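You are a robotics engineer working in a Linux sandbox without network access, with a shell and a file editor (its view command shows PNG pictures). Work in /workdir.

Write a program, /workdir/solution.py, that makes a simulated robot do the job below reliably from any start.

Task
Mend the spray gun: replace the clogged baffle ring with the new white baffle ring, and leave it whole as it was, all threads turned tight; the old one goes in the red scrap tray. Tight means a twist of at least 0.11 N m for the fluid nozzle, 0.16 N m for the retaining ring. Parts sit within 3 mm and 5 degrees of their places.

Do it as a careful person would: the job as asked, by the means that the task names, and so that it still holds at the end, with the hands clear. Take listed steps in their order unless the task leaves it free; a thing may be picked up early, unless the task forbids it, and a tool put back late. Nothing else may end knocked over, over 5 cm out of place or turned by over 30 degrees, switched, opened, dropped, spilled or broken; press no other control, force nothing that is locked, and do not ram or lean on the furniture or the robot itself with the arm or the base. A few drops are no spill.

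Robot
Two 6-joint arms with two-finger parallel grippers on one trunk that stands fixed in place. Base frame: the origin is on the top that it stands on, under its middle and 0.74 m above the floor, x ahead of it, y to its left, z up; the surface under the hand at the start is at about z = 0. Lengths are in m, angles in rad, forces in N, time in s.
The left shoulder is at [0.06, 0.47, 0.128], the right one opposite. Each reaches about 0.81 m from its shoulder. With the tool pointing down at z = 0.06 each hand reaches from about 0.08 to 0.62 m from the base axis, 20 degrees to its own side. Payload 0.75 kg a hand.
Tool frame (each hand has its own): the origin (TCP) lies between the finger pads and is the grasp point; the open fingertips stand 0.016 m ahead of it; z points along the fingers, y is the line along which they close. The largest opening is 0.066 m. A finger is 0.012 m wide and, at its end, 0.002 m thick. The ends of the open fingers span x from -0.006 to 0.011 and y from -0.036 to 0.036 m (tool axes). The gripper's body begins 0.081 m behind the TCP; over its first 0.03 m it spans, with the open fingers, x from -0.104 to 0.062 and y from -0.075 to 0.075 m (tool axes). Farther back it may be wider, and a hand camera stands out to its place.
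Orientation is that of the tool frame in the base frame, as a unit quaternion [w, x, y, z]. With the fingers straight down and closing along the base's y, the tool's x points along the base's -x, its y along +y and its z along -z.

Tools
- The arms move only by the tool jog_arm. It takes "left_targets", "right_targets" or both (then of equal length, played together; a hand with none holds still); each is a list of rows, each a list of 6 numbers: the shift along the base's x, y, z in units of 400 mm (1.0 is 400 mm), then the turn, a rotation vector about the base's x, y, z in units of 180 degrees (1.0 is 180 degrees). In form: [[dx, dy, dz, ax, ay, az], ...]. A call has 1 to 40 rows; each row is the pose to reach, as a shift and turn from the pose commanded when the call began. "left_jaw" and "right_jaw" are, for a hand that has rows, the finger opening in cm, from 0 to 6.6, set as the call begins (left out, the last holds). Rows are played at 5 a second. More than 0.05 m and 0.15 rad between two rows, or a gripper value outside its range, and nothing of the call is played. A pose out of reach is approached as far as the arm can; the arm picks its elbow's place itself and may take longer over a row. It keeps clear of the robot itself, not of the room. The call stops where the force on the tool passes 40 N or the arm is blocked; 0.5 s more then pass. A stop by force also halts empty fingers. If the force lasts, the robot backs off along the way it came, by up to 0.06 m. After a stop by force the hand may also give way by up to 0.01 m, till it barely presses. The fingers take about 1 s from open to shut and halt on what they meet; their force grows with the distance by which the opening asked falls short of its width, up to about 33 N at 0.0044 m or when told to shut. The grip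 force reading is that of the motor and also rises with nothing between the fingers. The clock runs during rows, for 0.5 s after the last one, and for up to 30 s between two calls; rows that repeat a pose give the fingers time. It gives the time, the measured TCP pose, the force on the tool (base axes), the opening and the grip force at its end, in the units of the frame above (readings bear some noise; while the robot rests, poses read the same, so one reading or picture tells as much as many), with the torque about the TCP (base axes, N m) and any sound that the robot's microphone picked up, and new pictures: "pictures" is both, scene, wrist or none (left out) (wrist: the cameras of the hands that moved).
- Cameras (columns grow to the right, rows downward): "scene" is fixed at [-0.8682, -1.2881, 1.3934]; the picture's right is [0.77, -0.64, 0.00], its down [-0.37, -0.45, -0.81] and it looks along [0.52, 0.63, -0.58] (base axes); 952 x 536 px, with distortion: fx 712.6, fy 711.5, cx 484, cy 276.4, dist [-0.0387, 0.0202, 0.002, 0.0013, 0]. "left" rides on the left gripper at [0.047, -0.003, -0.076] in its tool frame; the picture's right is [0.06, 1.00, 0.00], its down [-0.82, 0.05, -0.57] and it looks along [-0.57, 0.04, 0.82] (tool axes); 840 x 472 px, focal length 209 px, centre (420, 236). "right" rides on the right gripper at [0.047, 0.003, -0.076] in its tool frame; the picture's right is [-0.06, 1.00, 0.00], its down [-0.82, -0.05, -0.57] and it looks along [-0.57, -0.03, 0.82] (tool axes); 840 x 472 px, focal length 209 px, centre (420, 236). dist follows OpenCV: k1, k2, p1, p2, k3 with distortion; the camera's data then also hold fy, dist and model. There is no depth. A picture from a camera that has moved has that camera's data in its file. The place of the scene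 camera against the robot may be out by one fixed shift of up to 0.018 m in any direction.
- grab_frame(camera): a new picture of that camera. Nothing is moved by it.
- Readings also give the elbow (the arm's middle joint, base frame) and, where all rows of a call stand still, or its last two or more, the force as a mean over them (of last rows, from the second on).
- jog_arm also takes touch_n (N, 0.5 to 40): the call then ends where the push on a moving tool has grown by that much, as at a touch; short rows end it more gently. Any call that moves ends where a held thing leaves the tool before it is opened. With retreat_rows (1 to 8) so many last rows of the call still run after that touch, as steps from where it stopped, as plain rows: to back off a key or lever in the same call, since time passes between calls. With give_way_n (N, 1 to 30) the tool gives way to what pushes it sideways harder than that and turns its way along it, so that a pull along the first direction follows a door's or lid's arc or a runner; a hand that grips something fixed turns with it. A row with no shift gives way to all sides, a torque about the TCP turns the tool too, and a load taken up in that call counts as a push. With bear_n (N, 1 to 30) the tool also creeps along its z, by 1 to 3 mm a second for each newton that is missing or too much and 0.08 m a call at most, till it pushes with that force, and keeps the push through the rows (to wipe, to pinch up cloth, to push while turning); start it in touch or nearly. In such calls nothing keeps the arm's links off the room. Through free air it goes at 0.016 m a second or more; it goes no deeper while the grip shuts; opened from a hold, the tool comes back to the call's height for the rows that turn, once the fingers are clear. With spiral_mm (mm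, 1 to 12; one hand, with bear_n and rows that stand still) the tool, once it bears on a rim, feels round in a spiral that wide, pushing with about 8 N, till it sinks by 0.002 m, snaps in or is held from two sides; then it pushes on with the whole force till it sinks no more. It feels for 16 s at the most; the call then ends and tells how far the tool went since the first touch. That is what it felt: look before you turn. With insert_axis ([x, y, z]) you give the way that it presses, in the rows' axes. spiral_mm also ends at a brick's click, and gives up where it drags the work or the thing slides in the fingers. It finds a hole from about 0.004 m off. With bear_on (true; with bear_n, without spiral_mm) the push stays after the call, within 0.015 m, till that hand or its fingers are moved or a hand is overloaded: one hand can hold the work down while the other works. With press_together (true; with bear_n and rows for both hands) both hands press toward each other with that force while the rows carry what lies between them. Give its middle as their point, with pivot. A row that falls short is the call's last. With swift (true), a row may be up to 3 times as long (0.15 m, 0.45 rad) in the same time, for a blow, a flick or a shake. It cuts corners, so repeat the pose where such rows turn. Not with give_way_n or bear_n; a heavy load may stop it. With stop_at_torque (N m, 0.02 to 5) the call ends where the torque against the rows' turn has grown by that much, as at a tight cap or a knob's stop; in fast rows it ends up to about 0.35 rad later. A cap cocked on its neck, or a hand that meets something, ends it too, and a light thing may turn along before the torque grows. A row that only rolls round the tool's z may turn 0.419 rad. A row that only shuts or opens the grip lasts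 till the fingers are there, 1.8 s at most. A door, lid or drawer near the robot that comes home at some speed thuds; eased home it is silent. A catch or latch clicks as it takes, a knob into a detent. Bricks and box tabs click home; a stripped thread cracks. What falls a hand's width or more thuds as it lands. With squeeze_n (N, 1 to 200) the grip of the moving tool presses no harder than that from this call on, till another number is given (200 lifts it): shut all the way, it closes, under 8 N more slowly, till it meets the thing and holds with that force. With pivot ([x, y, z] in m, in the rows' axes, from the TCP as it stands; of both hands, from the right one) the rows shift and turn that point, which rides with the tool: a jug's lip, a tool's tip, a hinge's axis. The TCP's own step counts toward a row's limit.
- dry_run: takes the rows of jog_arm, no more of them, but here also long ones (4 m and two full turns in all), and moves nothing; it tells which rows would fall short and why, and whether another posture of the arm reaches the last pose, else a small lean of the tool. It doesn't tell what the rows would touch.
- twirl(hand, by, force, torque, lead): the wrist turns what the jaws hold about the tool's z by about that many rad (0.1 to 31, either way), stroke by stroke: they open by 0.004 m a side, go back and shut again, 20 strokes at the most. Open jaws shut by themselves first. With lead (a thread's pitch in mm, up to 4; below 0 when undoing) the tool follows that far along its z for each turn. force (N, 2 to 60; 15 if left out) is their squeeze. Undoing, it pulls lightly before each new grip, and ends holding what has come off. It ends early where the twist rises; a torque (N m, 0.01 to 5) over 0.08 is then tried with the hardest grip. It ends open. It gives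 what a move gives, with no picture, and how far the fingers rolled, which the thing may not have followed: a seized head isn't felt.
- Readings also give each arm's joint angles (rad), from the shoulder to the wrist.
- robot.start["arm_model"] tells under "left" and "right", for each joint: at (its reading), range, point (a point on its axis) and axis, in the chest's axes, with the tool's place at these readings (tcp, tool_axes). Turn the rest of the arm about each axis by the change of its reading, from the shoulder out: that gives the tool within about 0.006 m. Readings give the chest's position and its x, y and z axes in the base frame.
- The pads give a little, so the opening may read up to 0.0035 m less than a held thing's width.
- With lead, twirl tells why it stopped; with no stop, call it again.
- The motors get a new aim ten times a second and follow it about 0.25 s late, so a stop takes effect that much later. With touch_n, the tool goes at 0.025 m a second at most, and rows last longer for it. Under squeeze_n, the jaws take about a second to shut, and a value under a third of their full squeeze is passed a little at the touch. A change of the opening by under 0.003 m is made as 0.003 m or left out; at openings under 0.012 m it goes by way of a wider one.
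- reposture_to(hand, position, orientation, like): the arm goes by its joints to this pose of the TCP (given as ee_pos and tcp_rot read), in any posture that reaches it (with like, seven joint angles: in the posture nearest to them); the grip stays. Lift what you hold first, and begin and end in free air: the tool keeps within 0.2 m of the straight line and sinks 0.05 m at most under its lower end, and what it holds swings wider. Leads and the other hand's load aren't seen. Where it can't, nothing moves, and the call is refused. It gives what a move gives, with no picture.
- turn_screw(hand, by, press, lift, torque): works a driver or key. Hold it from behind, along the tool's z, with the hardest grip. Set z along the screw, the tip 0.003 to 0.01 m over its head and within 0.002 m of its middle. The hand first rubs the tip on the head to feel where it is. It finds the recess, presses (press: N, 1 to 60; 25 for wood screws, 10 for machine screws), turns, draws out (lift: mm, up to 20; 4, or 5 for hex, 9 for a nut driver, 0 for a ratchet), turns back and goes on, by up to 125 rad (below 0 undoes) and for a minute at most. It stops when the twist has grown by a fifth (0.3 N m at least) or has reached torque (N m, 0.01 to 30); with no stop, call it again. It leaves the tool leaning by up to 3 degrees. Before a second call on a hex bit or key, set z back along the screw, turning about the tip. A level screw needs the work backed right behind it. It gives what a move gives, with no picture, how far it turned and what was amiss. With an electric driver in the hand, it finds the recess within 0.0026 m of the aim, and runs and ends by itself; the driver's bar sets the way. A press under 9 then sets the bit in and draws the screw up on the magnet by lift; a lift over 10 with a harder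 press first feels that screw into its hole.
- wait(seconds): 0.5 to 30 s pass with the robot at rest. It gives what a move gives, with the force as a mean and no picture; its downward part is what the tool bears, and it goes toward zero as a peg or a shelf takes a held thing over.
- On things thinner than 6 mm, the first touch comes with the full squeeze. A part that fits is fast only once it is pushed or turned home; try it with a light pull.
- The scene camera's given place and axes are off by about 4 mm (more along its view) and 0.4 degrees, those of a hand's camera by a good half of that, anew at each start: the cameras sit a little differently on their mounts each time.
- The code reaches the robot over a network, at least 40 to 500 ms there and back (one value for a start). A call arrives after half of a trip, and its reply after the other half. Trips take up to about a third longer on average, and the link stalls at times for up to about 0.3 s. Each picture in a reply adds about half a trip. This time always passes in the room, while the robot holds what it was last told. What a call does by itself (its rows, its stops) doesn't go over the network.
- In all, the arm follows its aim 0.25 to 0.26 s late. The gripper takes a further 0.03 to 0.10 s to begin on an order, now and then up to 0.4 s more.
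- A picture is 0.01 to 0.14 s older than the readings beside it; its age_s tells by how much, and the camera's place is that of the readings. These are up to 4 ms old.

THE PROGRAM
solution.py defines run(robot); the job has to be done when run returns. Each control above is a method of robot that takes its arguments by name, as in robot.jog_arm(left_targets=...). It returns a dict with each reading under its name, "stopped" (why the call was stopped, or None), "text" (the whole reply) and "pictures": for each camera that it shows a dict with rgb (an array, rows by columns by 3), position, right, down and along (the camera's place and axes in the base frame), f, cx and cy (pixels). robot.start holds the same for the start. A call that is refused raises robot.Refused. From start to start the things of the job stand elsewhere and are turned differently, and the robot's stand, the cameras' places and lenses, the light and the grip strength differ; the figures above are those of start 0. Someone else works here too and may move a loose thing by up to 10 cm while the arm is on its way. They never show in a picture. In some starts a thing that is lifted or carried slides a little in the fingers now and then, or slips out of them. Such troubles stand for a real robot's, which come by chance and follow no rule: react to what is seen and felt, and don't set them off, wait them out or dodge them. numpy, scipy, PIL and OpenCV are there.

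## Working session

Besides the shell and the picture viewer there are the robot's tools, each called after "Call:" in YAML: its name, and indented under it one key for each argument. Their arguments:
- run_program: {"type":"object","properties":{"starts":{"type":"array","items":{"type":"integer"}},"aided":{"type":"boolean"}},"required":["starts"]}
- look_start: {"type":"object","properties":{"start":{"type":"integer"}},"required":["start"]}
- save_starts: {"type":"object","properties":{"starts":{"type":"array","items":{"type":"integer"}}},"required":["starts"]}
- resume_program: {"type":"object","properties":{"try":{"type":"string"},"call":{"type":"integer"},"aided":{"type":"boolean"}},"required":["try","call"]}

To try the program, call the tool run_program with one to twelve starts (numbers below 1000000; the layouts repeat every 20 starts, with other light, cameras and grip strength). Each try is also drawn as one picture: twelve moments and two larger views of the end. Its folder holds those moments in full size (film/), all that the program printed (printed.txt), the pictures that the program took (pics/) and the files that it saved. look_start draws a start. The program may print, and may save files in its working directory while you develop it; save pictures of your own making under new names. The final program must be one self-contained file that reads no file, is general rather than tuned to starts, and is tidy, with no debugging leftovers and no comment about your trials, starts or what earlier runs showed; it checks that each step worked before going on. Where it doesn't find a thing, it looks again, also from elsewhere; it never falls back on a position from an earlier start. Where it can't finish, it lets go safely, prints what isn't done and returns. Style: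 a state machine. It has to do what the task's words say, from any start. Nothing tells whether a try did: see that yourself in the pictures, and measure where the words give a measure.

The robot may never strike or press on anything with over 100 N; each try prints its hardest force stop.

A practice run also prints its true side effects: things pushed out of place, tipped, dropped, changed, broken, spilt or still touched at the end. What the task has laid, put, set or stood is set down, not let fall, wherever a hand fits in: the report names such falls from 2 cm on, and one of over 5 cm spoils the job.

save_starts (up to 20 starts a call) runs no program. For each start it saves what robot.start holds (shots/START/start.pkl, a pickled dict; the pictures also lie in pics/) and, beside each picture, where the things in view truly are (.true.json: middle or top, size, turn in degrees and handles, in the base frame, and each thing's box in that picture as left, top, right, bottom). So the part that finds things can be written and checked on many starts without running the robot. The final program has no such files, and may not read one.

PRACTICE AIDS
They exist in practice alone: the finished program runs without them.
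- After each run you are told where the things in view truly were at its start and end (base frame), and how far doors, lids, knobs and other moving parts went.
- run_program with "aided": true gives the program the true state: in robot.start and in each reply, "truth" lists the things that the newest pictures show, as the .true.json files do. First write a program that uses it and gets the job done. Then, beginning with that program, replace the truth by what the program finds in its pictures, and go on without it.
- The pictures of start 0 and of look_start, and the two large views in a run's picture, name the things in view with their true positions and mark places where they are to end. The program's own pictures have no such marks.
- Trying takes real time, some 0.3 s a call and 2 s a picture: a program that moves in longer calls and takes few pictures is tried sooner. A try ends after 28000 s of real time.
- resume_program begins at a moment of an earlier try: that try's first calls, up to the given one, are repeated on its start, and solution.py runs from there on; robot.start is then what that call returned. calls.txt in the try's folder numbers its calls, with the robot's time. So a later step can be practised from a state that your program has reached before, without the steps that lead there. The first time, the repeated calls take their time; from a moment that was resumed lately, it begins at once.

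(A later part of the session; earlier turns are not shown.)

```bash
cd /workdir && cat src/20_vision.py src/30_models.py
```

```text
# ------------------------------------------------------------------ vision

class View:
    """A hand camera's picture, with maps of how much each pixel looks like each material."""

    TABLE = (-0.05, -0.12)      # log(red / green), log(blue / green) of the bench top

    def __init__(self, picture):
        self.rgb = np.asarray(picture['rgb'])
        self.focal = np.array([picture['f'], picture.get('fy', picture['f'])])
        self.centre = np.array([picture['cx'], picture['cy']]) - 0.5
        if 'dist' in picture:
            matrix = np.array([[self.focal[0], 0, self.centre[0]], [0, self.focal[1], self.centre[1]], [0, 0, 1]])
            self.rgb = cv2.undistort(self.rgb, matrix, np.asarray(picture['dist'], float))
        self.size = np.array(self.rgb.shape[1::-1])
        image = cv2.GaussianBlur(self.rgb.astype(np.float32), (0, 0), 0.6)
        red, blue = self.chroma(image)
        bench = ((abs(red - self.TABLE[0]) < 0.075) & (abs(blue - self.TABLE[1]) < 0.1)
                 & (image[..., 1] > 60) & (image[..., 1] < 235))
        if bench.mean() > 0.03:
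            cast = [self.TABLE[0] - np.median(red[bench]), 0, self.TABLE[1] - np.median(blue[bench])]
            image *= np.exp(cast).astype(np.float32)
        self.image = image
        self.red, self.blue = self.chroma(image)
        self.maps = {}
        self.fingers = np.zeros(self.rgb.shape[:2], np.uint8)

    @staticmethod
    def chroma(image):
        logs = np.log(image + 8)
        return logs[..., 0] - logs[..., 1], logs[..., 2] - logs[..., 1]

    def material(self, name):
        if name not in self.maps:
            red, blue, light = self.red, self.blue, self.image.max(axis=2)
            self.maps[name] = {
                'vice': lambda: ramp(blue, -0.02, 0.2) * ramp(red, -0.75, -0.45),
                'ring': lambda: ramp(-red, 0.25, 0.5) * ramp(blue, -0.15, 0.05),
                'brass': lambda: ramp(-blue, 0.25, 0.6) * ramp(red, -0.25, -0.05) * ramp(-blue - 1.5 * red, -0.1, 0.15),
                'wood': lambda: ramp(red - blue, 0.15, 0.42) * ramp(-red, -0.5, -0.35),
                'orange': lambda: ramp(red, 0.15, 0.45) * ramp(-blue, 0.05, 0.2),
                'red': lambda: ramp(red, 0.15, 0.5) * ramp(blue + 0.5 * red, -0.1, 0.1),
                'white': lambda: ramp(blue, -0.27, -0.12) * ramp(-abs(red), -0.2, -0.1) * ramp(light, 110, 170),
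                'dark': lambda: ramp(-light, -110, -60),
            }[name]().astype(np.float32)
        return self.maps[name]

    def project(self, points):
        """Pixels of points in the camera frame."""
        return points[..., :2] / np.maximum(points[..., 2:], 1e-3) * self.focal + self.centre

    def on_level(self, camera, pixels, z):
        """Where the rays through the pixels meet the height z, and whether they go down to it."""
        pixels = np.atleast_2d(pixels)
        rays = np.c_[(pixels - self.centre) / self.focal, np.ones(len(pixels))] @ camera.R.T
        return camera.t + rays * ((z - camera.t[2]) / np.minimum(rays[:, 2:], -1e-3)), rays[:, 2] < -0.1

    @staticmethod
    def sample(image, pixels):
        pixels = pixels.astype(np.float32)
        return cv2.remap(image, pixels[..., 0], pixels[..., 1], cv2.INTER_LINEAR, borderMode=cv2.BORDER_REPLICATE)

    def mask_fingers(self, mount, gap):
        for side in (-1, 1):
            a, b, c, d = self.project(mount.inv()(Finger(side, gap).corners))
            far = [[self.centre[0] + side * 2000, a[1] - 25], a + [0, -12]]
            outline = np.array(far + [a, b, c, c + 4 * (d - c), [self.centre[0] + side * 2000, 2000]])
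            cv2.fillPoly(self.fingers, [outline.astype(np.int32)], 1)
        self.fingers = cv2.dilate(self.fingers, np.ones((5, 5), np.uint8))

    def find_edges(self, pixels, normals, colour, reach):
        """Along each outward normal: how far off the material ends, and how surely (0 to 1).
        Shiny metal has no colour of its own: any sharp step close by is taken for its edge."""
        steps = np.arange(-reach - 4, reach + 4.01, 0.5)
        lines = pixels[:, None] + steps[:, None] * normals[:, None]
        sideways = (normals[:, ::-1] * [-1, 1])[:, None]
        shade = sum(self.sample(self.image, lines + k * sideways) for k in (-1, 0, 1)) / 3
        inner = np.arange(8, len(steps) - 8)
        if colour == 'metal':
            drop = np.linalg.norm(shade[:, inner - 2] - shade[:, inner + 2], axis=2)
            drop = drop / (drop + 20) * (reach <= 4)
        else:
            share = sum(self.sample(self.material(colour), lines + k * sideways) for k in (-1, 0, 1)) / 3
            drop = sum(share[:, inner - k] - share[:, inner + k] for k in (2, 3, 4)) / 3
        best = np.argmax(drop - 0.25 * (steps[inner] / reach) ** 2, axis=1)
        rows, window = np.arange(len(pixels)), np.arange(-5, 6)
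        shade = shade[rows[:, None], inner[best][:, None] + window]
        step = shade[:, 1:3].mean(axis=1) - shade[:, -3:-1].mean(axis=1)
        slope = np.einsum('nkc,nc->nk', shade[:, :-2] - shade[:, 2:], unit(step))
        slope = np.maximum(slope - 0.4 * slope.max(axis=1, keepdims=True), 0) + 1e-9
        offsets = steps[inner[best]] + 0.5 * (slope @ window[1:-1]) / slope.sum(axis=1)
        return offsets, ramp(drop[rows, best], 0.2, 0.6) * ramp(np.linalg.norm(step, axis=1), 8, 35)

    def outlines(self, camera, bodies):
        """The outline points in sight, as (body, colour, points, pixels, outward normals)."""
        pieces = []
        for body in bodies:
            eye = body.pose.inv()(camera.t)
            for solid in body.solids:
                if solid.colour:
                    points, tangents, inside = solid.outline(eye)
                    pieces.append((body, solid, body.pose(points), tangents @ body.pose.R.T, body.pose(inside)))
        if not pieces:
            return []
        points, tangents, inside = (np.vstack([piece[k] for piece in pieces]) for k in (2, 3, 4))
        owner = np.repeat(np.arange(len(pieces)), [len(piece[2]) for piece in pieces])
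        to_camera = camera.inv()
        pixels = self.project(to_camera(points))
        normals = unit(self.project(to_camera(points + 1e-4 * tangents)) - pixels)[:, ::-1] * [-1, 1]
        normals *= np.sign(((pixels - self.project(to_camera(inside))) * normals).sum(axis=1))[:, None]
        seen = ((to_camera(points)[:, 2] > 0.02) & (pixels > 4).all(axis=1) & (pixels < self.size - 5).all(axis=1)
                & (abs((unit(points - camera.t) * tangents).sum(axis=1)) < 0.97))
        seen[seen] = self.fingers[tuple(np.round(pixels[seen]).astype(int).T[::-1])] == 0
        for body in bodies:
            local = body.pose.inv()
            eye, others = local(camera.t), local(points)
            for solid in body.solids:
                own = np.array([piece[0] is body and piece[1] is solid for piece in pieces])[owner]
                seen &= own | ~solid.hides(eye, others)
        chosen = [seen & (owner == k) for k in range(len(pieces))]
        return [(piece[0], piece[1].colour, points[c], pixels[c], normals[c])
                for piece, c in zip(pieces, chosen) if c.any()]

    def best_shift(self, camera, bodies, reach, step=2.0):
        """The shift in pixels that best lays the bodies' outlines on the picture's edges."""
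        steps = np.arange(-reach, reach + 1, step)
        shifts = np.stack(np.meshgrid(steps, steps), axis=-1).reshape(-1, 2)
        score, count = np.zeros(len(shifts)), 1
        for _, colour, _, pixels, normals in self.outlines(camera, bodies):
            image, span = (self.image, 1) if colour == 'metal' else (self.material(colour), 3)
            drop = np.subtract(*(self.sample(image, shifts[:, None] + pixels + k * normals) for k in (-span, span)))
            if colour == 'metal':
                drop = np.linalg.norm(drop, axis=2)
                drop = drop / (drop + 20) / step
            score, count = score + drop.sum(axis=1), count + len(pixels)
        return shifts[np.argmax(score / count - 0.05 * (shifts ** 2).sum(axis=1) / reach ** 2)]

    def fit(self, tool, mount, tool_slack, bodies, reaches, start=None):
        """Lay the bodies' outlines on the picture's edges by moving the tool and the bodies within
        their slack. Returns the tool's pose; updates each body's pose and support."""
        slacks = np.concatenate([tool_slack] + [body.slack for body in bodies])
        priors = [tool] + [body.pose for body in bodies]
        tool = start or tool
        for reach in reaches:
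            camera = tool @ mount
            hessian, gradient = np.eye(len(slacks)), np.zeros(len(slacks))
            for body in bodies:
                body.support = body.edges = 0.0
            for body, colour, points, pixels, normals in self.outlines(camera, bodies):
                offsets, trust = self.find_edges(pixels, normals, colour, reach)
                body.support += (trust * (abs(offsets) < 1.2)).sum()
                body.edges += len(offsets)
                depth = camera.inv()(points)[:, 2:]
                pull = np.c_[normals * self.focal, -((pixels - self.centre) * normals).sum(axis=1)] / depth @ camera.R.T
                jacobian = np.zeros((len(points), len(slacks)))
                jacobian[:, :6] = -np.c_[np.cross(points - tool.t, pull), pull]
                column = 6 * (1 + bodies.index(body))
                jacobian[:, column:column + 6] = np.c_[np.cross(points - body.pose.t, pull), pull]
                jacobian *= slacks
                spread = max(0.5, reach / 3)
                weights = trust / (spread ** 2 + offsets ** 2)
                hessian += jacobian.T @ (jacobian * weights[:, None])
                gradient += jacobian.T @ (weights * offsets)
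            poses = [tool] + [body.pose for body in bodies]
            drift = np.concatenate([pose.twist_from(prior) for pose, prior in zip(poses, priors)])
            step = np.linalg.solve(hessian, gradient - drift / np.maximum(slacks, 1e-6) * (slacks > 0)) * slacks
            tool = tool.nudged(step[:6])
            for body, twist in zip(bodies, step[6:].reshape(-1, 6)):
                body.pose = body.pose.nudged(twist)
        return tool

    def blobs(self, camera, colour, z, least=12):
        """The patches of a material, largest first, as points at the height z."""
        mask = ((self.material(colour) > 0.6) & (self.fingers == 0)).astype(np.uint8)
        count, labels, stats, _ = cv2.connectedComponentsWithStats(cv2.morphologyEx(mask, cv2.MORPH_OPEN, np.ones((2, 2))))
        found = []
        for label in sorted(range(1, count), key=lambda k: -stats[k, cv2.CC_STAT_AREA])[:20]:
            if stats[label, cv2.CC_STAT_AREA] >= least:
                points, below = self.on_level(camera, np.argwhere(labels == label)[:, ::-1], z)
                if below.all():
                    found.append(points)
        return found


# ------------------------------------------------------------------ things
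# The gun's frame stands on the bench under the spray axis, with x away from the grip.
# A part's frame is at the middle of its underside.

GUN = [Box((-129.2, 39.7), (-50, 50), (0, 8), 'vice', 3),
       Box((-112, -50.6), (14.8, 37.8), (8, 82.3), 'vice', 3), Box((-112, -50.6), (-14.8, -37.8), (8, 82.3), 'vice', 3),
       Box((-114, -49), (-15, 15), (60, 85)), Box((-150, 0), (-11, 11), (60, 90)), Box((-90, 0), (-8, 8), (100, 112)),
       Box((0, 40), (-10, 10), (40, 125)), Box((-112, -52), (-66, -58), (45, 55)), Drum(14, (12, 130)),
       Drum(17.55, (132, 144.85), 'metal'), Drum(4.5, (145, 162)), Drum(3.9, (160, 165), 'metal', count=16)]
BOARD = [Box((-110, 110), (-60, 60), (0, 8), 'wood', spacing=8)]
TRAY = [Box((-65, 65), (-50, 50), (0, 28), 'red', 3)]
MOUNTS = {'right': Pose(rot([-0.4683, -0.4975, 1.5752]), [0.0479, 0.003, -0.076]),
          'left': Pose(rot([-0.4903, -0.4607, 1.4596]), [0.0479, -0.003, -0.076])}


class Part:
    """A part of the gun's head. In millimetres: its height; its width between the pads; how far
    the fingertips stay above its underside; and the heights of that underside on the gun where it
    is home, where it rests before it is screwed on, and where it first meets its guide."""

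    def __init__(self, name, colour, solids, height, width, tip, home, rest, entry, spot=None):
        self.name, self.colour, self.solids, self.spot = name, colour, solids, spot
        self.height, self.width, self.tip, self.home, self.rest, self.entry = (
            np.array([height, width, tip, home, rest, entry]) * MM)

    def grasp(self, lean=0.0, across=4 * MM):
        """The tool's pose in the part's frame; the part's axis crosses the pads at x = `across`."""
        R = rot([0, -lean, 0]) @ downward(0)
        height = self.tip + 5 * MM * np.cos(lean) + (9.3 * MM - across) * np.sin(lean)
        return Pose(R, UP * height - R @ [across, 0, 11 * MM])


RING = Part('retaining ring', 'ring', [Drum(22.55, (0, 24), 'ring'), Drum(13.8, (23, 24), 'ring', 'bore')],
            24, 45.3, 5, 137, 142, 180, 82)
CAP = Part('air cap', 'brass',
           [Drum(15.7, (0, 2.5), 'brass', 'bottom'), Drum(13.25, (2, 26.7), 'brass', 'far'),
            Drum(3.1, (26, 26.7), 'metal', 'bore', 16), Wedge((7.1, 13.1), (10.15, 12.5), (-3.6, 3.6), (26.7, 37.4)),
            Wedge((-7.1, -13.1), (-10.15, -12.5), (-3.6, 3.6), (26.7, 37.4))],
           26.7, 27.5, 10, 153.3, 153.3, 181, 33)
NOZZLE = Part('fluid nozzle', 'steel',
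              [Drum(9.45, (0, 13.2), 'metal', 'far near bottom', 32), Drum(6, (13, 18)),
               Drum(1.9, (20, 27.5), 'metal', count=16)], 20, 18.5, 3, 153.3, 159, 165, -20)
OLD_BAFFLE = Part('clogged baffle ring', 'green', [Drum(16, (0, 8.2), 'metal'), Drum(4.9, (7, 8.2), 'metal', 'bore', 20)],
                  8.2, 31.9, 2, 145, 145, 165)
NEW_BAFFLE = Part('white baffle ring', 'white', [Drum(16, (0, 8.2), 'metal'), Drum(4.9, (7, 8.2), 'metal', 'bore', 20)],
                  8.2, 31.9, 2, 145, 145, 165)
```

```bash
cd /workdir && cat src/40_arm.py src/45_eye.py
```

```text
# --------------------------------------------------------------------- arm

class Trouble(Exception):
    """A step did not work."""


class Arm:
    """One arm, moved in joint space so that each joint's friction and sag can be allowed for."""

    JOINTS = [0, 1, 3, 4, 5, 6]
    STICTION = np.array([3.5, 12, 8, 3.5, 4.5, 4]) * 1e-3      # how far the aim leads a moving joint
    SCATTER = np.array([2, 4, 4, 2, 2.5, 2]) * 1e-3            # how well a joint that moves can be placed
    TOLERANCE = np.array([0.6 * DEG, 0.6 * DEG, 1.0 * DEG, 0.4 * MM, 0.4 * MM, 1.5 * MM])
    SUBSETS = [np.array(s) for s in itertools.product([False, True], repeat=6)]

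    def __init__(self, robot, side):
        self.robot, self.side = robot, side
        model, chest = robot.start['arm_model'][side], np.array(robot.start['chest position'])
        self.rest, self.limits, points, axes = (np.array(model[key], float)[self.JOINTS]
                                                for key in ('at', 'range', 'point', 'axis'))
        self.points, self.axes = points + chest, unit(axes)
        self.shoulder = self.points[1]
        self.rest_pose = Pose(Rotation.from_matrix(np.array(model['tool_axes']).T).as_matrix(), model['tcp'] + chest)
        self.mount = MOUNTS[side]
        self.error = np.zeros(6)                                # from the pose that is read to the true one
        self.sag = np.array([0, -16, -9, 0, 0, 0]) * 1e-3
        self.take(robot.start)
        self.command, self.aim = Pose(downward(0), self.read.t), self.joints + self.sag

    def take(self, reply):
        self.joints = np.array(reply[self.side + '_joint angles'])[self.JOINTS]
        self.gap = reply[self.side + '_finger_gap']
        self.torque = np.array(reply[self.side + '_wrist_torque'])
        self.force = np.array(reply[self.side + '_wrist_force'])
        self.read = self.forward(self.joints)[0]

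    @property
    def pose(self):
        return self.read.nudged(self.error)

    def forward(self, joints):
        pose, axes, points = Pose(), [], []
        for angle, point, axis in zip(joints - self.rest, self.points, self.axes):
            axes.append(pose.R @ axis)
            points.append(pose(point))
            turn = rot(axis * angle)
            pose = pose @ Pose(turn, point - turn @ point)
        pose = pose @ self.rest_pose
        return pose, np.c_[axes, np.cross(axes, pose.t - np.array(points))].T

    def solve(self, pose, joints):
        """The joint readings at a true pose, next to the given ones; None where it is out of reach."""
        goal = Pose(rot(-self.error[:3]) @ pose.R, pose.t - self.error[3:])
        for _ in range(40):
            there, jacobian = self.forward(joints)
            miss = goal.twist_from(there)
            if np.linalg.norm(miss) < 1e-5:
                inside = (joints > self.limits[:, 0] + 0.03) & (joints < self.limits[:, 1] - 0.03)
                return joints if inside.all() and joints[2] > 0.4 else None
            step = np.linalg.solve(jacobian.T @ jacobian + 1e-6 * np.eye(6), jacobian.T @ miss)
            joints = joints + step / max(1, abs(step).max() / 0.3)
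        return None

    def anchor(self, pose):
        """Go to a pose in free air by an absolute order, so that the commanded pose is known."""
        x, y, z, w = Rotation.from_matrix(pose.R).as_quat()
        self.take(self.robot.reposture_to(hand=self.side, position=pose.t.tolist(), orientation=[w, x, y, z]))
        self.command, self.aim = pose, self.solve(pose.nudged(self.error), self.joints)

    def play(self, aims, jaw=None, **options):
        """Send joint aims as rows."""
        if jaw is not None:
            options[self.side + '_jaw'] = float(jaw * 100)
        for first in range(0, len(aims), 40):
            poses = [self.forward(aim)[0] for aim in aims[first:first + 40]]
            twists = [pose.twist_from(self.command) for pose in poses]
            rows = [np.r_[twist[3:] / 0.4, twist[:3] / np.pi].tolist() for twist in twists]
            reply = self.robot.jog_arm(**{self.side + '_targets': rows}, **options)
            self.take(reply)
            self.command, self.aim = poses[-1], aims[first:first + 40][-1]
            if reply['stopped']:
                self.command, self.aim = self.read, self.joints
                raise Trouble(f'the {self.side} arm was stopped: {reply["stopped"]}')

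    def follow(self, path, learn=0.25):
        """Run through joint positions, each joint's aim leading by its friction; end relaxed."""
        path = np.array(path)
        lead = np.clip(np.diff(path, axis=0, prepend=[self.joints]) / 1e-4, -1, 1) * self.STICTION
        aims = list(path + self.sag + lead)
        self.play(aims + [aims[-1]] * 2 + [path[-1] + self.sag])
        self.sag += learn * np.clip(path[-1] - self.joints, -0.015, 0.015)

    def glide(self, target, pace=25 * MM, learn=0.25):
        """Move along a straight line."""
        start, joints, path = self.pose, self.joints, []
        twist = target.twist_from(start)
        count = int(max(np.linalg.norm(twist[3:]) / pace, np.linalg.norm(twist[:3]) / 0.1)) + 1
        for share in np.arange(1, count + 1) / count:
            joints = self.solve(start.nudged(twist * share), joints)
            if joints is None:
                raise Trouble(f'the {self.side} arm cannot reach {target.t.round(3)}')
            path.append(joints)
        self.follow(path, learn)

    def miss(self, target):
        """How many tolerances the tool is from a pose."""
        return np.linalg.norm(target.twist_from(self.pose) / self.TOLERANCE)

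    def trim(self, target, learn=0.25):
        """Make a small move with just those joints that promise the closest result."""
        jacobian = self.forward(self.joints)[1] / self.TOLERANCE[:, None]
        wanted = target.twist_from(self.pose) / self.TOLERANCE
        options = []
        for subset in self.SUBSETS:
            step = np.zeros(6)
            step[subset] = np.linalg.lstsq(jacobian[:, subset], wanted, rcond=None)[0]
            cost = ((wanted - jacobian @ step) ** 2).sum() + ((jacobian * self.SCATTER * subset) ** 2).sum()
            options.append((cost, step))
        step = min(options, key=lambda option: option[0])[1]
        count = 2 + int(np.linalg.norm(wanted[3:] * self.TOLERANCE[3:]) / (3 * MM))
        if step.any():
            self.follow([self.joints + step * (k + 1) / count for k in range(count)], learn)
        return step.any()

    def settle(self, target, within=1.2, tries=6):
        """Trim until the tool is within so many tolerances of a pose."""
        if np.linalg.norm(target.t - self.pose.t) > 12 * MM or self.miss(target) > 40:
            self.glide(target)
        for _ in range(tries):
            if self.miss(target) < within or not self.trim(target):
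                break

    def roll(self, angle, press=0.0, learn=0.0):
        """Turn the wrist alone (positive is clockwise from above), aiming `press` lower."""
        down = np.linalg.solve(self.forward(self.joints)[1], [0, 0, 0, 0, 0, -press])
        count = int(abs(angle) / 0.14) + 1
        aims = [self.aim + down + np.eye(6)[5] * angle * (k + 1) / count for k in range(count)]
        self.play(aims)

    def jaws(self, gap, squeeze=None):
        """Open to a gap, or shut with a force, holding still."""
        options = {'squeeze_n': squeeze} if squeeze else {}
        self.play([self.aim] * 6, jaw=gap, **options)


class Hand(Arm):
    """An arm with its camera, and what it holds (a body in the tool frame)."""

    def __init__(self, robot, side):
        super().__init__(robot, side)
        self.held = None

    @property
    def camera(self):
        return self.pose @ self.mount

    def view(self):
        view = View(self.robot.grab_frame(camera=self.side)['pictures'][self.side])
        view.mask_fingers(self.mount, self.gap)
        return view

    def calibrate(self):
        """Find how the camera sits on its mount from the outline of the open fingers."""
        view = self.view()
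        view.fingers[:] = 0
        fingers = Body([Finger(1, self.gap), Finger(-1, self.gap)], Pose())
        self.mount = view.fit(MOUNTS[self.side], Pose(), slack(0.15, 0.15, 2, 3), [fingers], [14, 12, 8, 4, 2, 2])
        return fingers.support > 0.5 * fingers.edges

    def feel(self, view):
        """Measure how the held part sits between the fingers."""
        self.held.slack = np.r_[0, 1 * DEG, 1 * DEG, 1.5 * MM, 0.3 * MM, 1 * MM]
        view.fit(Pose(), self.mount, slack(), [self.held], [4, 4, 3, 2, 2])

    def track(self, bodies, wide=False, view=None, fine=False):
        """Correct the tool's pose against the first of the bodies, and the others with it."""
        view = view or self.view()
        tool, start = self.pose, None
        bodies = list(bodies)
        if self.held:
            self.feel(view)
            bodies.append(Body([Blind(solid) for solid in self.held.solids], tool @ self.held.pose))
        if wide:
            camera, aim = self.camera, np.array([0, -100.0])
            seen, expected = (unit(camera.R @ np.r_[pixel / view.focal, 1])
                              for pixel in (aim + view.best_shift(camera, bodies, 40), aim))
            start = Pose(swing(seen, expected) @ camera.R, camera.t) @ self.mount.inv()
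        tool = view.fit(tool, self.mount, slack(4, 4, 10, 10) if wide else slack(.15, .3, 1, 1) if fine else slack(1, 1, 3, 3), bodies,
                        [16, 12, 10, 8, 6, 4, 3, 2, 2] if wide else [8, 6, 4, 3, 2, 2], start)
        self.error = tool.twist_from(self.read)
        return view
```

```bash
cd /workdir && cat dev/mk.sh dev/x.py dev/state.sh dev/pics.py dev/ovh.py dev/tools.py; ls dev; cat dev/e14.py dev/e15.py dev/t4.py
```

```text
#!/bin/bash
cd /workdir; cat src/[1-4]* dev/harness.py "$@" > solution.py; python3 -m py_compile solution.py
def tr(h,*names):
    d=next(d for d in h.robot.log[::-1] if d.get('truth'))
    return ' '.join(f"[{t['name'].split()[-2 if 'baffle' in t['name'] else -1]} {np.array(t['centre'])*1000} {t.get('yaw')} {t.get('tilt')}]" for t in d['truth'] if any(n in t['name'] for n in names) and 'centre' in t)
def look(h,bodies,tag='',names=(),wide=False):
    v=h.track(bodies,wide);W=h.pose;M=h.mount;G=bodies[0].pose;rel=G.inv()@W
    h.robot.log[-1]['fit']=(W.R,W.t,M.R,M.t,[(b.pose.R,b.pose.t) for b in bodies]);h.robot.log[-1]['tag']=tag;h.robot.log[-1]['gap']=h.gap
    if tag!='q': print(tag,h.robot.n,'rel',rel.t/MM,'lean',rel.R[:2,2]/DEG,'hd %.0f'%(W.yaw/DEG),'gap %.1f'%(h.gap/MM),[(int(b.support),int(b.edges)) for b in bodies],'F',h.force,tr(h,*names))
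    return v
def mark(name,r,**kw):
    print('MARK',name,r.n)
    def pk(o):
        if isinstance(o,Pose): return ('P',o.R,o.t)
        if isinstance(o,Hand): return ('H',o.side,{k:pk(getattr(o,k)) for k in ('error','sag','mount','command')})
        return o
    _pickle.dump({k:pk(v) for k,v in kw.items()},open(f'mark_{name}.pkl','wb'))
def unmark(r):
    st=_pickle.loads(STATE);r.start=dict(r.wait(seconds=.5));r.start['arm_model']=st.pop('model');r.log[0]['arm_model']=r.start['arm_model']
    def up(o):
        if isinstance(o,tuple) and o[0]=='P': return Pose(o[1],o[2])
        if isinstance(o,tuple) and o[0]=='H':
            h=Hand(r,o[1])
            for k,v in o[2].items(): setattr(h,k,up(v))
            h.aim=h.solve(h.command.nudged(h.error),h.joints);return h
        return o
    return {k:up(v) for k,v in st.items()}
def setup(r):
    t={t['name']:t for t in r.start['truth']};g=t['retaining ring'];b=t['gun parts board']
    L=Hand(r,'left');L.anchor(Pose(downward(0),[.25,.42,.3]))
    gun=Body(VICE+HEAD,Pose.upright(*g['centre'][:2],0,g['yaw']*DEG));board=Body(BOARD,Pose.upright(*b['centre'][:2],0,b['yaw']*DEG),slack(0,2,3))
    h=Hand(r,'right');h.anchor(Pose(downward(0),gun.pose([0,0,.26])));print('cal',h.calibrate());look(h,[gun,board],'first',wide=True)
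    return h,L,gun,board
def tour(h,B,zs,tag,offs=((0,0),),heads=(-80,-40,0,45,90,135,180,215)):
    G=B[0].pose
    for z in zs:
        for o in offs:
            for a in heads:
                R=downward(a*DEG);T=Pose(R,G([0,0,z*MM])+R@np.r_[o,0]*MM)
                d=(a*DEG-h.pose.yaw+1.9)%(2*np.pi)-1.9 if False else (h.joints[5]-(h.joints[0]-a*DEG))
                h.roll(-d);h.glide(T);look(h,B,'q');h.robot.log[-1]['tag']=tag
def park(h,B,P,eb,x,y,ztouch,name,gap):
    G=B[0].pose;eg=h.error.copy();sg=h.sag.copy();a=P.yaw+np.pi;bd=Body(BOARD,P)
    on=lambda z:Pose(downward(a),P(np.array([x,y,z])*MM))
    h.glide(on(240));h.error=eb;h.glide(on(100));look(h,[bd],'board',[name],wide=True)
    h.settle(on(ztouch+15),2);look(h,[bd],'board',[name])
    for z in [10,6,3,0,-3]: h.trim(on(ztouch+z),.25 if z>3 else 0);look(h,[bd],f'down{z}',[name])
    h.jaws(gap);h.held=None;h.glide(on(70));look(h,[bd],'rel',[name]);h.glide(on(240))
    h.error=eg;h.sag=sg;h.glide(Pose(downward(0),G([0,0,.24])));h.jaws(.066);look(h,B,'back',wide=True)
def rep(h,tag,G,names=()):
    s=''
    if h.held:
        p=G.inv()@h.pose@h.held.pose;s=f'part {p.t/MM} tilt {p.R[:2,2]/DEG} held {h.held.pose.t/MM} {h.held.pose.R[0,2]/DEG:.1f} {int(h.held.support)}/{int(h.held.edges)}'
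        h.robot.log[-1]['held']=(h.held.pose.R,h.held.pose.t)
    print(tag,h.robot.n,s,'gap %.1f'%(h.gap/MM),'F',h.force.round(),tr(h,*names))
def see(h,B,tag,names=(),**kw):
    h.track(B,**kw);W=h.pose;M=h.mount
    h.robot.log[-1].update(fit=(W.R,W.t,M.R,M.t,[(b.pose.R,b.pose.t) for b in B]),tag=tag,gap=h.gap)
    rep(h,tag+str([int(b.support) for b in B]),B[0].pose,names)
def pick(h,board,part,body,a,names,squeeze=15):
    B=[board,body];g=lambda dz:Pose.upright(*body.pose.t+UP*dz*MM,a)@part.grasp()
    h.roll(h.joints[0]-a-h.joints[5]);h.glide(g(70));see(h,[board],'over',wide=True)
    h.settle(g(30),3);see(h,B,'near');h.jaws(part.width+.014);h.settle(g(12),2);see(h,B,'near');print('  at',board.pose.inv()(body.pose.t)/MM)
    h.settle(g(0));see(h,B,'at');h.settle(g(0));h.jaws(0,squeeze)
    yaw=body.pose.yaw if part is CAP else a
    h.held=Body(part.solids,h.pose.inv()@Pose.upright(*body.pose.t,yaw));h.held.pose.t[1]=0;see(h,[board],'shut',names)
    T=h.pose
    for z in (4,8,12): h.trim(T.shifted(UP*z*MM));see(h,[board],'up',names)
    h.glide(T.shifted(UP*.08));see(h,[board],'up',names)
#!/bin/bash
python3 -c "
import pickle
d=pickle.load(open('$1','rb'));d['model']=pickle.load(open('/workdir/shots/9/start.pkl','rb'))['arm_model']
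print('STATE='+repr(pickle.dumps(d)))" > /workdir/dev/state.py
import sys;sys.path.insert(0,'/workdir/dev')
from tools import *
from PIL import Image
def shots(run,tag=None):
    L=pickle.load(open(f'/workdir/{run}/log.pkl','rb'));F={}
    for f in sorted(glob.glob(f'/workdir/{run}/pics/*.png')):
        im=np.array(Image.open(f).convert('RGB'));F[int(im[::7,::7].sum())]=(f,im)
    out=[]
    for d in L:
        if d['call']=='grab_frame' and (tag is None or any(d.get('tag','').strip().startswith(t) for t in tag.split(','))):
            (c,p),=d['pictures'].items()
            if p['sum'] in F: p=dict(p,rgb=F[p['sum']][1],file=F[p['sum']][0]);out.append((d,p))
    return out
if __name__=='__main__':
    S=shots(sys.argv[1],sys.argv[2] if sys.argv[2]!='-' else None);S=eval('S['+sys.argv[3]+']');crop=eval(sys.argv[4]);k=float(sys.argv[5])
    mont([p['rgb'] for d,p in S],'/workdir/v/a.png',crop=crop,k=k,cols=int(1800//((crop[2]-crop[0])*k)),labels=[f"{d['n']} {d.get('tag')}" for d,p in S])
import sys;sys.path.insert(0,'/workdir/dev')
from pics import *
load('10','20','30')
S=eval("shots(sys.argv[1],None if sys.argv[2]=='-' else sys.argv[2])["+sys.argv[3]+"]");part=eval(sys.argv[4])
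ims=[];lab=[]
for d,p in S:
    v=View(p);M=Pose(*d['fit'][2:4]);v.mask_fingers(M,d['gap'])
    ims.append(draw(v,M,[Body(part.solids,Pose(*d['held']))] if 'held' in d else [],crop=eval(sys.argv[5]),k=5));lab.append(f"{d['n']} {d['tag']}")
mont(ims,'v/a.png',cols=4,labels=lab)
import sys,pickle,json,glob,os
sys.path.insert(0,'/workdir/dev')
from mont import mont
import numpy as np
np.set_printoptions(precision=2,suppress=True,linewidth=200)
def load(*names):
    src=''.join(open(f).read() for f in sorted(glob.glob('/workdir/src/*.py')) if not names or os.path.basename(f)[:2] in names)
    g=sys._getframe(1).f_globals
    exec(compile(src,'solution','exec'),g)
def draw(view,camera,bodies,crop=(200,0,650,300),k=3,reach=2):
    import cv2
    im=cv2.resize(view.rgb,None,fx=k,fy=k,interpolation=cv2.INTER_CUBIC)
    for body,colour,points,uv,n in view.outlines(camera,bodies):
        off,w=view.find_edges(uv,n,colour,reach)
        for i in range(len(uv)):
            a=(uv[i]+.5)*k-.5;t=np.array([-n[i,1],n[i,0]])*3
            cv2.line(im,tuple(((a-t)*16).astype(int)),tuple(((a+t)*16).astype(int)),(255,0,255) if w[i]>.2 else (255,255,0),1,cv2.LINE_AA,4)
            if w[i]>.2: cv2.circle(im,tuple(((a+off[i]*n[i]*k)*16).astype(int)),18,(0,255,0),-1,cv2.LINE_AA,4)
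    return im[crop[1]*k:crop[3]*k,crop[0]*k:crop[2]*k]
def truth(s):
    things={}
    for c in ['scene','left','right']:
        for x in json.load(open(f'/workdir/shots/{s}/pics/000_{c}.true.json'))['things']:
            if 'size' in x: things[x['name']]=x
    return things
ba.py
ba1.pkl
ba1.py
ba2.py
ba3.pkl
ba3.py
ba4.py
ba5.py
ba6.pkl
ba6.py
ba7.pkl
ba7.py
ba8.pkl
ba8.py
core0.py
e1.py
e10.py
e11.py
e12.py
e13.py
e14.py
e15.py
e2.py
e3.py
e4.py
e5.py
e6.py
e7.py
e8.py
e9.py
exp_base.py
fing.py
harness.py
he.py
he2.py
id1.py
id2.py
id3.py
id4.py
id5.py
id6.py
kin.py
last.sh
lay.py
lib0.py
mk.sh
mont.py
ov.py
ovh.py
pics.py
plot.py
state.py
state.sh
t1.py
t2.py
t3.py
t4.py
tools.py
tri.py
x.py
def experiment(r):
    s=unmark(r);h=s['h'];G=s['G'];P=s['P'];gun=Body(GUN,G);board=Body(BOARD,P);eg=h.error.copy();sg=h.sag.copy()
    baf=Body(NEW_BAFFLE.solids,G.shifted(UP*.145),slack(0,0,.3,.3));B=[gun,baf]
    h.glide(Pose(h.pose.R,G([0,0,.23])));h.glide(Pose(h.pose.R,P([0,0,.23])));h.error=s['eb']
    w=Body(NOZZLE.solids,Pose.upright(.22,-.259,.008),slack(0,0,2,.3));N=['nozzle']
    pick(h,board,NOZZLE,w,20*DEG,N)
    h.glide(Pose(h.pose.R,[*h.pose.t[:2],.23]));eb=h.error.copy();h.error=eg;h.sag=sg
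    a=60*DEG;T=lambda z:Pose.upright(*G([0,0,z*MM]),a)@h.held.pose.inv()
    h.glide(T(205));see(h,B,'gun',N,wide=True)
    for z in (185,172,168,168): h.settle(T(z));see(h,B,'hover',N,fine=z<180)
    mark('hovern',r,h=h,L=s['L'],G=G,P=P,eb=eb,held=h.held.pose)
    for z in (165,162,159,156): h.trim(T(z),0);see(h,B,f'ins{z}',N,fine=True)
    h.jaws(.032);n=Body(NOZZLE.solids,h.pose@h.held.pose,slack(0,0,.5,1));h.held=None;see(h,B+[n],'rel',N+['vice']);print(G.inv()(n.pose.t)/MM)
    mark('nozon',r,h=h,L=s['L'],G=G,P=P,eb=eb)
def experiment(r):
    s=unmark(r);h=s['h'];G=s['G'];P=s['P'];gun=Body(GUN+[Drum(9.5,(155,172)),Drum(5,(170,186))],G)
    baf=Body(NEW_BAFFLE.solids,G.shifted(UP*.145),slack(0,0,.3,.3));B=[gun,baf];N=['nozzle']
    at=lambda z:Pose(downward(h.pose.yaw),G([0,0,z*MM]))
    for i in range(5):
        h.roll(-2.6-h.joints[5]);see(h,B,'q');h.settle(at(176.5-1.1*i));see(h,B,'start',N);h.settle(at(176.5-1.1*i))
        h.jaws(0,30);out=[]
        for k in range(13):
            h.roll(.4,.002 if k==0 else 0);out.append(f'{(h.aim[5]-h.joints[5])*1000:.0f}/{h.torque[2]*100:.0f}')
            if i>=2 and k%3==0: r.grab_frame(camera='right');out.append(tr(h,'nozzle').split(']')[1].split()[0]);
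        print(' '.join(out),r.log[-1].get('sound'));see(h,B,'end',N+['vice','white']);h.jaws(.032)
        if i==2: mark('noz3',r,h=h,L=s['L'],G=G,P=P,eb=s['eb'])
    print(r.log[-1]['text'])
import sys;sys.path.insert(0,'/workdir/dev')
from pics import *
load('10','20','30')
from scipy.ndimage import maximum_filter
def land(v,camera,bodies,reach,mode):
    steps=np.arange(-reach,reach+.1,1.);shifts=np.stack(np.meshgrid(steps,steps),-1).reshape(-1,2);score=0;count=0
    for _,c,_,px,n in v.outlines(camera,bodies):
        g=lambda d:np.linalg.norm(v.sample(v.image,shifts[:,None]+px+d)-v.sample(v.image,shifts[:,None]+px-d),axis=2)
        a,b=g(n),g(n[:,::-1]*[-1,1])
        s=a/(a+20) if mode==0 else (a-b)/(a+b+20) if mode==1 else (a-b)/(a+b+10)
        score=score+s.sum(1);count+=len(px)
    S=(score/count).reshape(len(steps),-1);pk=np.sort(S[S==maximum_filter(S,5)])[::-1]
    return shifts[np.argmax(S)],pk[:2]
T=[]
for run,tags,sl in [('019','shut,up,gun,hover,ins',slice(0,14,2)),('016','lift',slice(0,8,4)),('017','board,down0',slice(0,3,2))]:
    for d,p in shots(f'runs/{run}_start9',tags)[sl]:
        v=View(p);M=Pose(*d['fit'][2:4]);v.mask_fingers(M,d['gap']);T.append((v,M,NOZZLE.grasp(0,.001).inv(),'held'))
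for d,p in shots('runs/017_start9','onboard')+shots('runs/019_start9','over,near,at'):
    v=View(p);W=Pose(*d['fit'][:2]);M=Pose(*d['fit'][2:4]);v.mask_fingers(M,d['gap']);B=Pose(*d['fit'][4][0]);T.append((v,W@M,B@Pose(t=[-.031,-.025,.008]),'board'))
ims=[];lab=[]
for v,cam,P,k in T:
    b=Body(NOZZLE.solids,P)
    if sum(len(o[3]) for o in v.outlines(cam,[b]))<25: continue
    R=[land(v,cam,[b],14,m) for m in (0,1,2)];print(k,*[f'{s} {pk}' for s,pk in R])
    c=v.project(cam.inv()(P(UP*.014))).astype(int);v.centre=v.centre+R[1][0]
    if c.min()>40: ims.append(draw(v,cam,[b],crop=(c[0]-40,c[1]-40,c[0]+40,c[1]+40),k=4))
mont(ims,'v/a.png',cols=6,k=.95)
```

```bash
cd /workdir && cat dev/harness.py dev/e13.py dev/e12.py dev/lay.py dev/mont.py dev/ba8.py; cat shots/0/pics/000_scene.true.json | head -120
```

```text
import pickle as _pickle
class Recorder:
    def __init__(s, robot):
        s._r = robot; s.Refused = robot.Refused; s.start = robot.start; s.log = []; s.n = 0; s.note = {}
        s._keep('start', {}, robot.start)
    def _keep(s, name, kw, rep):
        d = {k: v for k, v in rep.items() if k != 'pictures'}
        d['pictures'] = {c: {k: v for k, v in p.items() if k != 'rgb'} for c, p in (rep.get('pictures') or {}).items()}
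        for c, p in (rep.get('pictures') or {}).items():
            d['pictures'][c]['sum'] = int(np.asarray(p['rgb'])[::7, ::7].sum())
        d['call'] = name; d['args'] = kw; d['n'] = s.n
        s.log.append(d)
    def __getattr__(s, name):
        f = getattr(s._r, name)
        def g(**kw):
            rep = f(**kw); s.n += 1; s._keep(name, kw, rep); return rep
        return g
    def save(s):
        _pickle.dump(s.log, open('log.pkl', 'wb'))
np.set_printoptions(precision=2,suppress=True,linewidth=200)
U=np.r_[[DEG]*3,[MM]*3]
def run(robot):
    r=Recorder(robot)
    try: experiment(r)
    finally: r.save()
def experiment(r):
    s=unmark(r);h=s['h'];G=s['G'];P=s['P'];gun=Body(GUN,G);board=Body(BOARD,P);eg=h.error.copy();sg=h.sag.copy()
    h.glide(Pose(downward(0),P([0,0,.24])));h.error=s['eb']
    w=Body(NEW_BAFFLE.solids,P@Pose(t=[-.075,.02,.0145]),slack(0,0,2,.5))
    pick(h,board,NEW_BAFFLE,w,20*DEG,['white'])
    h.glide(Pose(h.pose.R,[*h.pose.t[:2],.23]));eb=h.error.copy();h.error=eg;h.sag=sg
    a=60*DEG;T=lambda z:Pose.upright(*G([0,0,z*MM]),a)@h.held.pose.inv()
    h.glide(T(205));see(h,[gun],'gun',['white'],wide=True)
    for z in (185,172,168,168): h.settle(T(z));see(h,[gun],'hover',['white'],fine=z<180)
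    mark('hoverw',r,h=h,L=s['L'],G=G,P=P,eb=eb,held=h.held.pose)
    for z in (164,160,156,151,147,144): h.trim(T(z),0);see(h,[gun],f'ins{z}',['white'],fine=True)
    h.jaws(.046);h.held=None;see(h,[gun],'rel',['white','vice']);h.glide(h.pose.shifted(UP*.05));see(h,[gun],'rel',['white','vice'])
    mark('white',r,h=h,L=s['L'],G=G,P=P,eb=eb)
def experiment(r):
    s=unmark(r);h=s['h'];G=s['G'];P=s['P'];gun=Body(VICE+[Drum(19,(130,154))],G);board=Body(BOARD,s['P'],slack(0,2,3));B=[gun,board]
    at=lambda z,a=0:Pose(downward(a),G([0,0,z*MM]))
    h.held=Body([Drum(10,(-8,18))],Pose())
    h.glide(at(240));park(h,B,s['P'],s['eb'],-30,-25,27.5,'nozzle',.036)
    tour(h,B,[200],'post',((25,0),))
    tour(h,B,[175],'post')
    h.roll(h.pose.yaw%(2*np.pi));h.jaws(.046)
    T=lambda z:at(z).shifted([.003,0,0])
    h.settle(T(163.5),2);look(h,B,'a');h.settle(T(163.5));look(h,B,'a',['clog']);h.jaws(0,12);look(h,B,'shut',['clog'])
    h.held=Body([Drum(16,(9,18))],Pose())
    for z in range(167,195,4): h.trim(T(z));look(h,B,'lift',['clog'])
    h.glide(at(240));park(h,B,s['P'],s['eb'],-75,-35,25.5,'clog',.046)
    tour(h,B,[200],'bare',((25,0),))
    tour(h,B,[175],'bare')
    h.roll(h.pose.yaw%(2*np.pi));h.glide(at(240));look(h,B,'q');eg=h.error.copy()
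    mark('bare',r,h=h,L=s['L'],G=G,P=s['P'],eb=s['eb'])
    a=P.yaw+np.pi;bd=Body(BOARD,P);on=lambda x,y,z,d=0:Pose(downward(a+d*DEG),P(np.array([x,y,z])*MM))
    h.glide(on(0,0,240));h.error=s['eb']
    for x,y,z,d in [(0,0,140,0),(70,0,70,0),(70,0,70,-90),(15,0,70,-90),(15,0,70,0),(-30,-25,60,0),(-30,-25,60,-90),(-75,20,60,-90),(-75,20,60,0),(-50,20,45,0),(-75,20,60,90),(-75,20,60,-170)]:
        h.glide(on(x,y,z,d));look(h,[bd],'q',wide=True);r.log[-1]['tag']='onboard'
import sys;sys.path.insert(0,'/workdir/dev')
from tools import *
load('10')
from PIL import Image,ImageDraw
W=Image.new('RGB',(5*380,4*400),'white');D=ImageDraw.Draw(W)
for s in range(20):
    t=truth(s);ox,oy=(s%5)*380,(s//5)*400
    px=lambda p:(ox+190-p[1]*340,oy+300-p[0]*420*340/420)
    def rect(P,x,y,c): D.polygon([px(P([a,b,0])) for a,b in [(x[0],y[0]),(x[1],y[0]),(x[1],y[1]),(x[0],y[1])]],outline=c)
    def circ(p,r,c): a=px(p);D.ellipse([a[0]-r*340,a[1]-r*340,a[0]+r*340,a[1]+r*340],outline=c)
    pose=lambda n:Pose.upright(*t[n]['centre'][:2],0,t[n]['yaw']*DEG)
    G=pose('retaining ring');B=pose('gun parts board');T=pose('red scrap tray');L=pose('spray gun leaflet');w=pose('white baffle ring')
    rect(G,(-.13,.04),(-.05,.05),'blue');circ(G.t,.023,'blue');rect(B,(-.11,.11),(-.06,.06),'brown');circ(w.t,.016,'black');rect(T,(-.065,.065),(-.05,.05),'red');rect(L,(-.21,.21),(-.096,.096),'gray')
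    circ([0,0],.05,'black');circ([.06,.47],.06,'black');circ([.06,-.47],.06,'black');D.text((ox+5,oy+60),str(s),fill='black')
    f=lambda p:-L.inv()(p)[1]*1000-96
    print(s,'gun',G.t[:2]*1000,'yaw %d'%(G.yaw/DEG),'white-gun %.0f'%(np.linalg.norm(w.t-G.t)*1000),'in board',(B.inv()(w.t)*1000)[:2].round(),'byaw %d'%(B.yaw/DEG),'to leaflet foot: white %.0f gun %.0f tray %.0f'%(f(w.t),f(G.t),f(T.t)),'tray-gun',(G.inv()(T.t)*1000)[:2].round(),'R %.0f L %.0f'%(np.hypot(G.t[0]-.06,G.t[1]+.47)*1000,np.hypot(G.t[0]-.06,G.t[1]-.47)*1000),'Rb %.0f Lt %.0f'%(np.hypot(B.t[0]-.06,B.t[1]+.47)*1000,np.hypot(T.t[0]-.06,T.t[1]-.47)*1000))
W.save('v/a.png')
import sys
from PIL import Image, ImageDraw
def mont(files,out,crop=None,k=1,cols=3,labels=None):
    ims=[]
    for i,f in enumerate(files):
        im=Image.open(f).convert('RGB') if isinstance(f,str) else Image.fromarray(f)
        if crop: im=im.crop(crop)
        im=im.resize((int(im.size[0]*k),int(im.size[1]*k)),Image.BICUBIC)
        ImageDraw.Draw(im).text((3,3),str(labels[i]) if labels else (f.split('/')[-1] if isinstance(f,str) else str(i)),fill=(255,255,0))
        ims.append(im)
    w=max(i.size[0] for i in ims);h=max(i.size[1] for i in ims)
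    W=Image.new('RGB',(w*min(cols,len(ims)),h*((len(ims)+cols-1)//cols)))
    for i,im in enumerate(ims): W.paste(im,(w*(i%cols),h*(i//cols)))
    W.save(out)
from ba6 import *
load('40')
class R: start=pickle.load(open('shots/9/start.pkl','rb'))
A=Arm(R,'right');U=np.r_[[DEG]*3,[MM]*3]
P,C=pickle.load(open('dev/ba7.pkl','rb'))
I=[]
for run,tags,kind,sl in [('017','bare','bare',slice(None)),('017','post','post',slice(None)),('015','noz','noz',slice(None)),('014','cap','cap',slice(0,24,2)),('013','first,210,158,180,start0','ring',slice(None))]:
    L=pickle.load(open(f'runs/{run}_start9/log.pkl','rb'))
    for it in gunitems(f'runs/{run}_start9',tags,kind,sl):
        d=[x for x in L if x['n']<it['d']['n'] and 'right_joint angles' in x][-1];rd=A.forward(np.array(d['right_joint angles'])[A.JOINTS])[0]
        it['camf']=lambda P,rd=rd,it=it:it['G'].inv()@rd.nudged(np.array([P[f'E{i}'] for i in range(6)])*U)@it['M'].nudged(np.array([P[f'M{i}'] for i in range(6)])*U)
        it['prior']=np.array([.15,.15,.15,.5,.5,.7])*U;I.append(it)
I=I[:16]+I[24:32]+I[32:48:2]+I[48:]
for it,c in zip(I,C): it['cam']=Pose(*c)
P.update(py=50,rr=23.5,br=16.5,br2=16.5,iz=181,tz=165,bz=153.5,hz=191,fz=153.5,pz=8)
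free='py px0 px1 pz jx0 jx1 jy0 jy1 jz nr nr2 nz tr tz br br2 bz hr cr cz ch h0 h1 h2 h3 hy hz cyaw sr sr2 sz ir iz rr rr2 rb fr fz E0 E1 E2 E3 E4 E5 M0 M1 M3 M4'.split()
bundle(I,P,free,model,[(3,1),(3,1),(3,1),(2,1),(2,1),(2,1)],sig=dict(py=.05,rr=.05,br=.05,iz=.2,tz=.2,bz=.3,hz=.3,fz=.3,M0=.3,M1=.3,M3=2,M4=2))
print(np.sqrt((np.array([it['e0'] for it in I])**2).mean(0))/U)
pickle.dump((P,[(it['cam'].R,it['cam'].t) for it in I]),open('dev/ba8.pkl','wb'))
{"time_s": 0.0, "things": [{"name": "spray gun vice", "centre": [0.284, -0.025, 0.083], "size": [0.19, 0.114, 0.165], "yaw": -116.0, "tilt": 0, "foot_top_z": [0.0, 0.165], "box": [492, 286, 540, 341]}, {"name": "white baffle ring", "centre": [0.305, -0.216, 0.019], "size": [0.033, 0.033, 0.009], "yaw": -106.0, "tilt": 0, "foot_top_z": [0.014, 0.023], "box": [557, 339, 563, 349]}, {"name": "brass air cap", "centre": [0.266, -0.077, 0.173], "size": [0.033, 0.033, 0.037], "yaw": -116.0, "tilt": 0, "foot_top_z": [0.154, 0.191], "box": [517, 277, 527, 292]}, {"name": "fluid nozzle", "centre": [0.266, -0.077, 0.167], "size": [0.02, 0.02, 0.027], "yaw": -116.0, "tilt": 0, "foot_top_z": [0.154, 0.181]}, {"name": "retaining ring", "centre": [0.266, -0.077, 0.149], "size": [0.047, 0.047, 0.024], "yaw": -116.0, "tilt": 0, "foot_top_z": [0.137, 0.161], "box": [514, 285, 531, 300]}, {"name": "red scrap tray inside", "top": [0.231, 0.232, 0.004], "size": [0.124, 0.094], "yaw": -95.0}, {"name": "gun parts board", "centre": [0.266, -0.282, 0.011], "size": [0.22, 0.12, 0.021], "yaw": -106.0, "tilt": 0, "foot_top_z": [0.0, 0.021], "box": [532, 338, 608, 392]}, {"name": "spray gun leaflet", "centre": [0.531, -0.085, 0.133], "size": [0.42, 0.193, 0.265], "yaw": -92.0, "tilt": 0, "foot_top_z": [0.0, 0.265], "box": [519, 206, 657, 344]}, {"name":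 "red scrap tray", "centre": [0.231, 0.232, 0.014], "size": [0.13, 0.1, 0.028], "yaw": -95.0, "tilt": 0, "foot_top_z": [0.0, 0.028], "box": [427, 268, 472, 302]}]}
```

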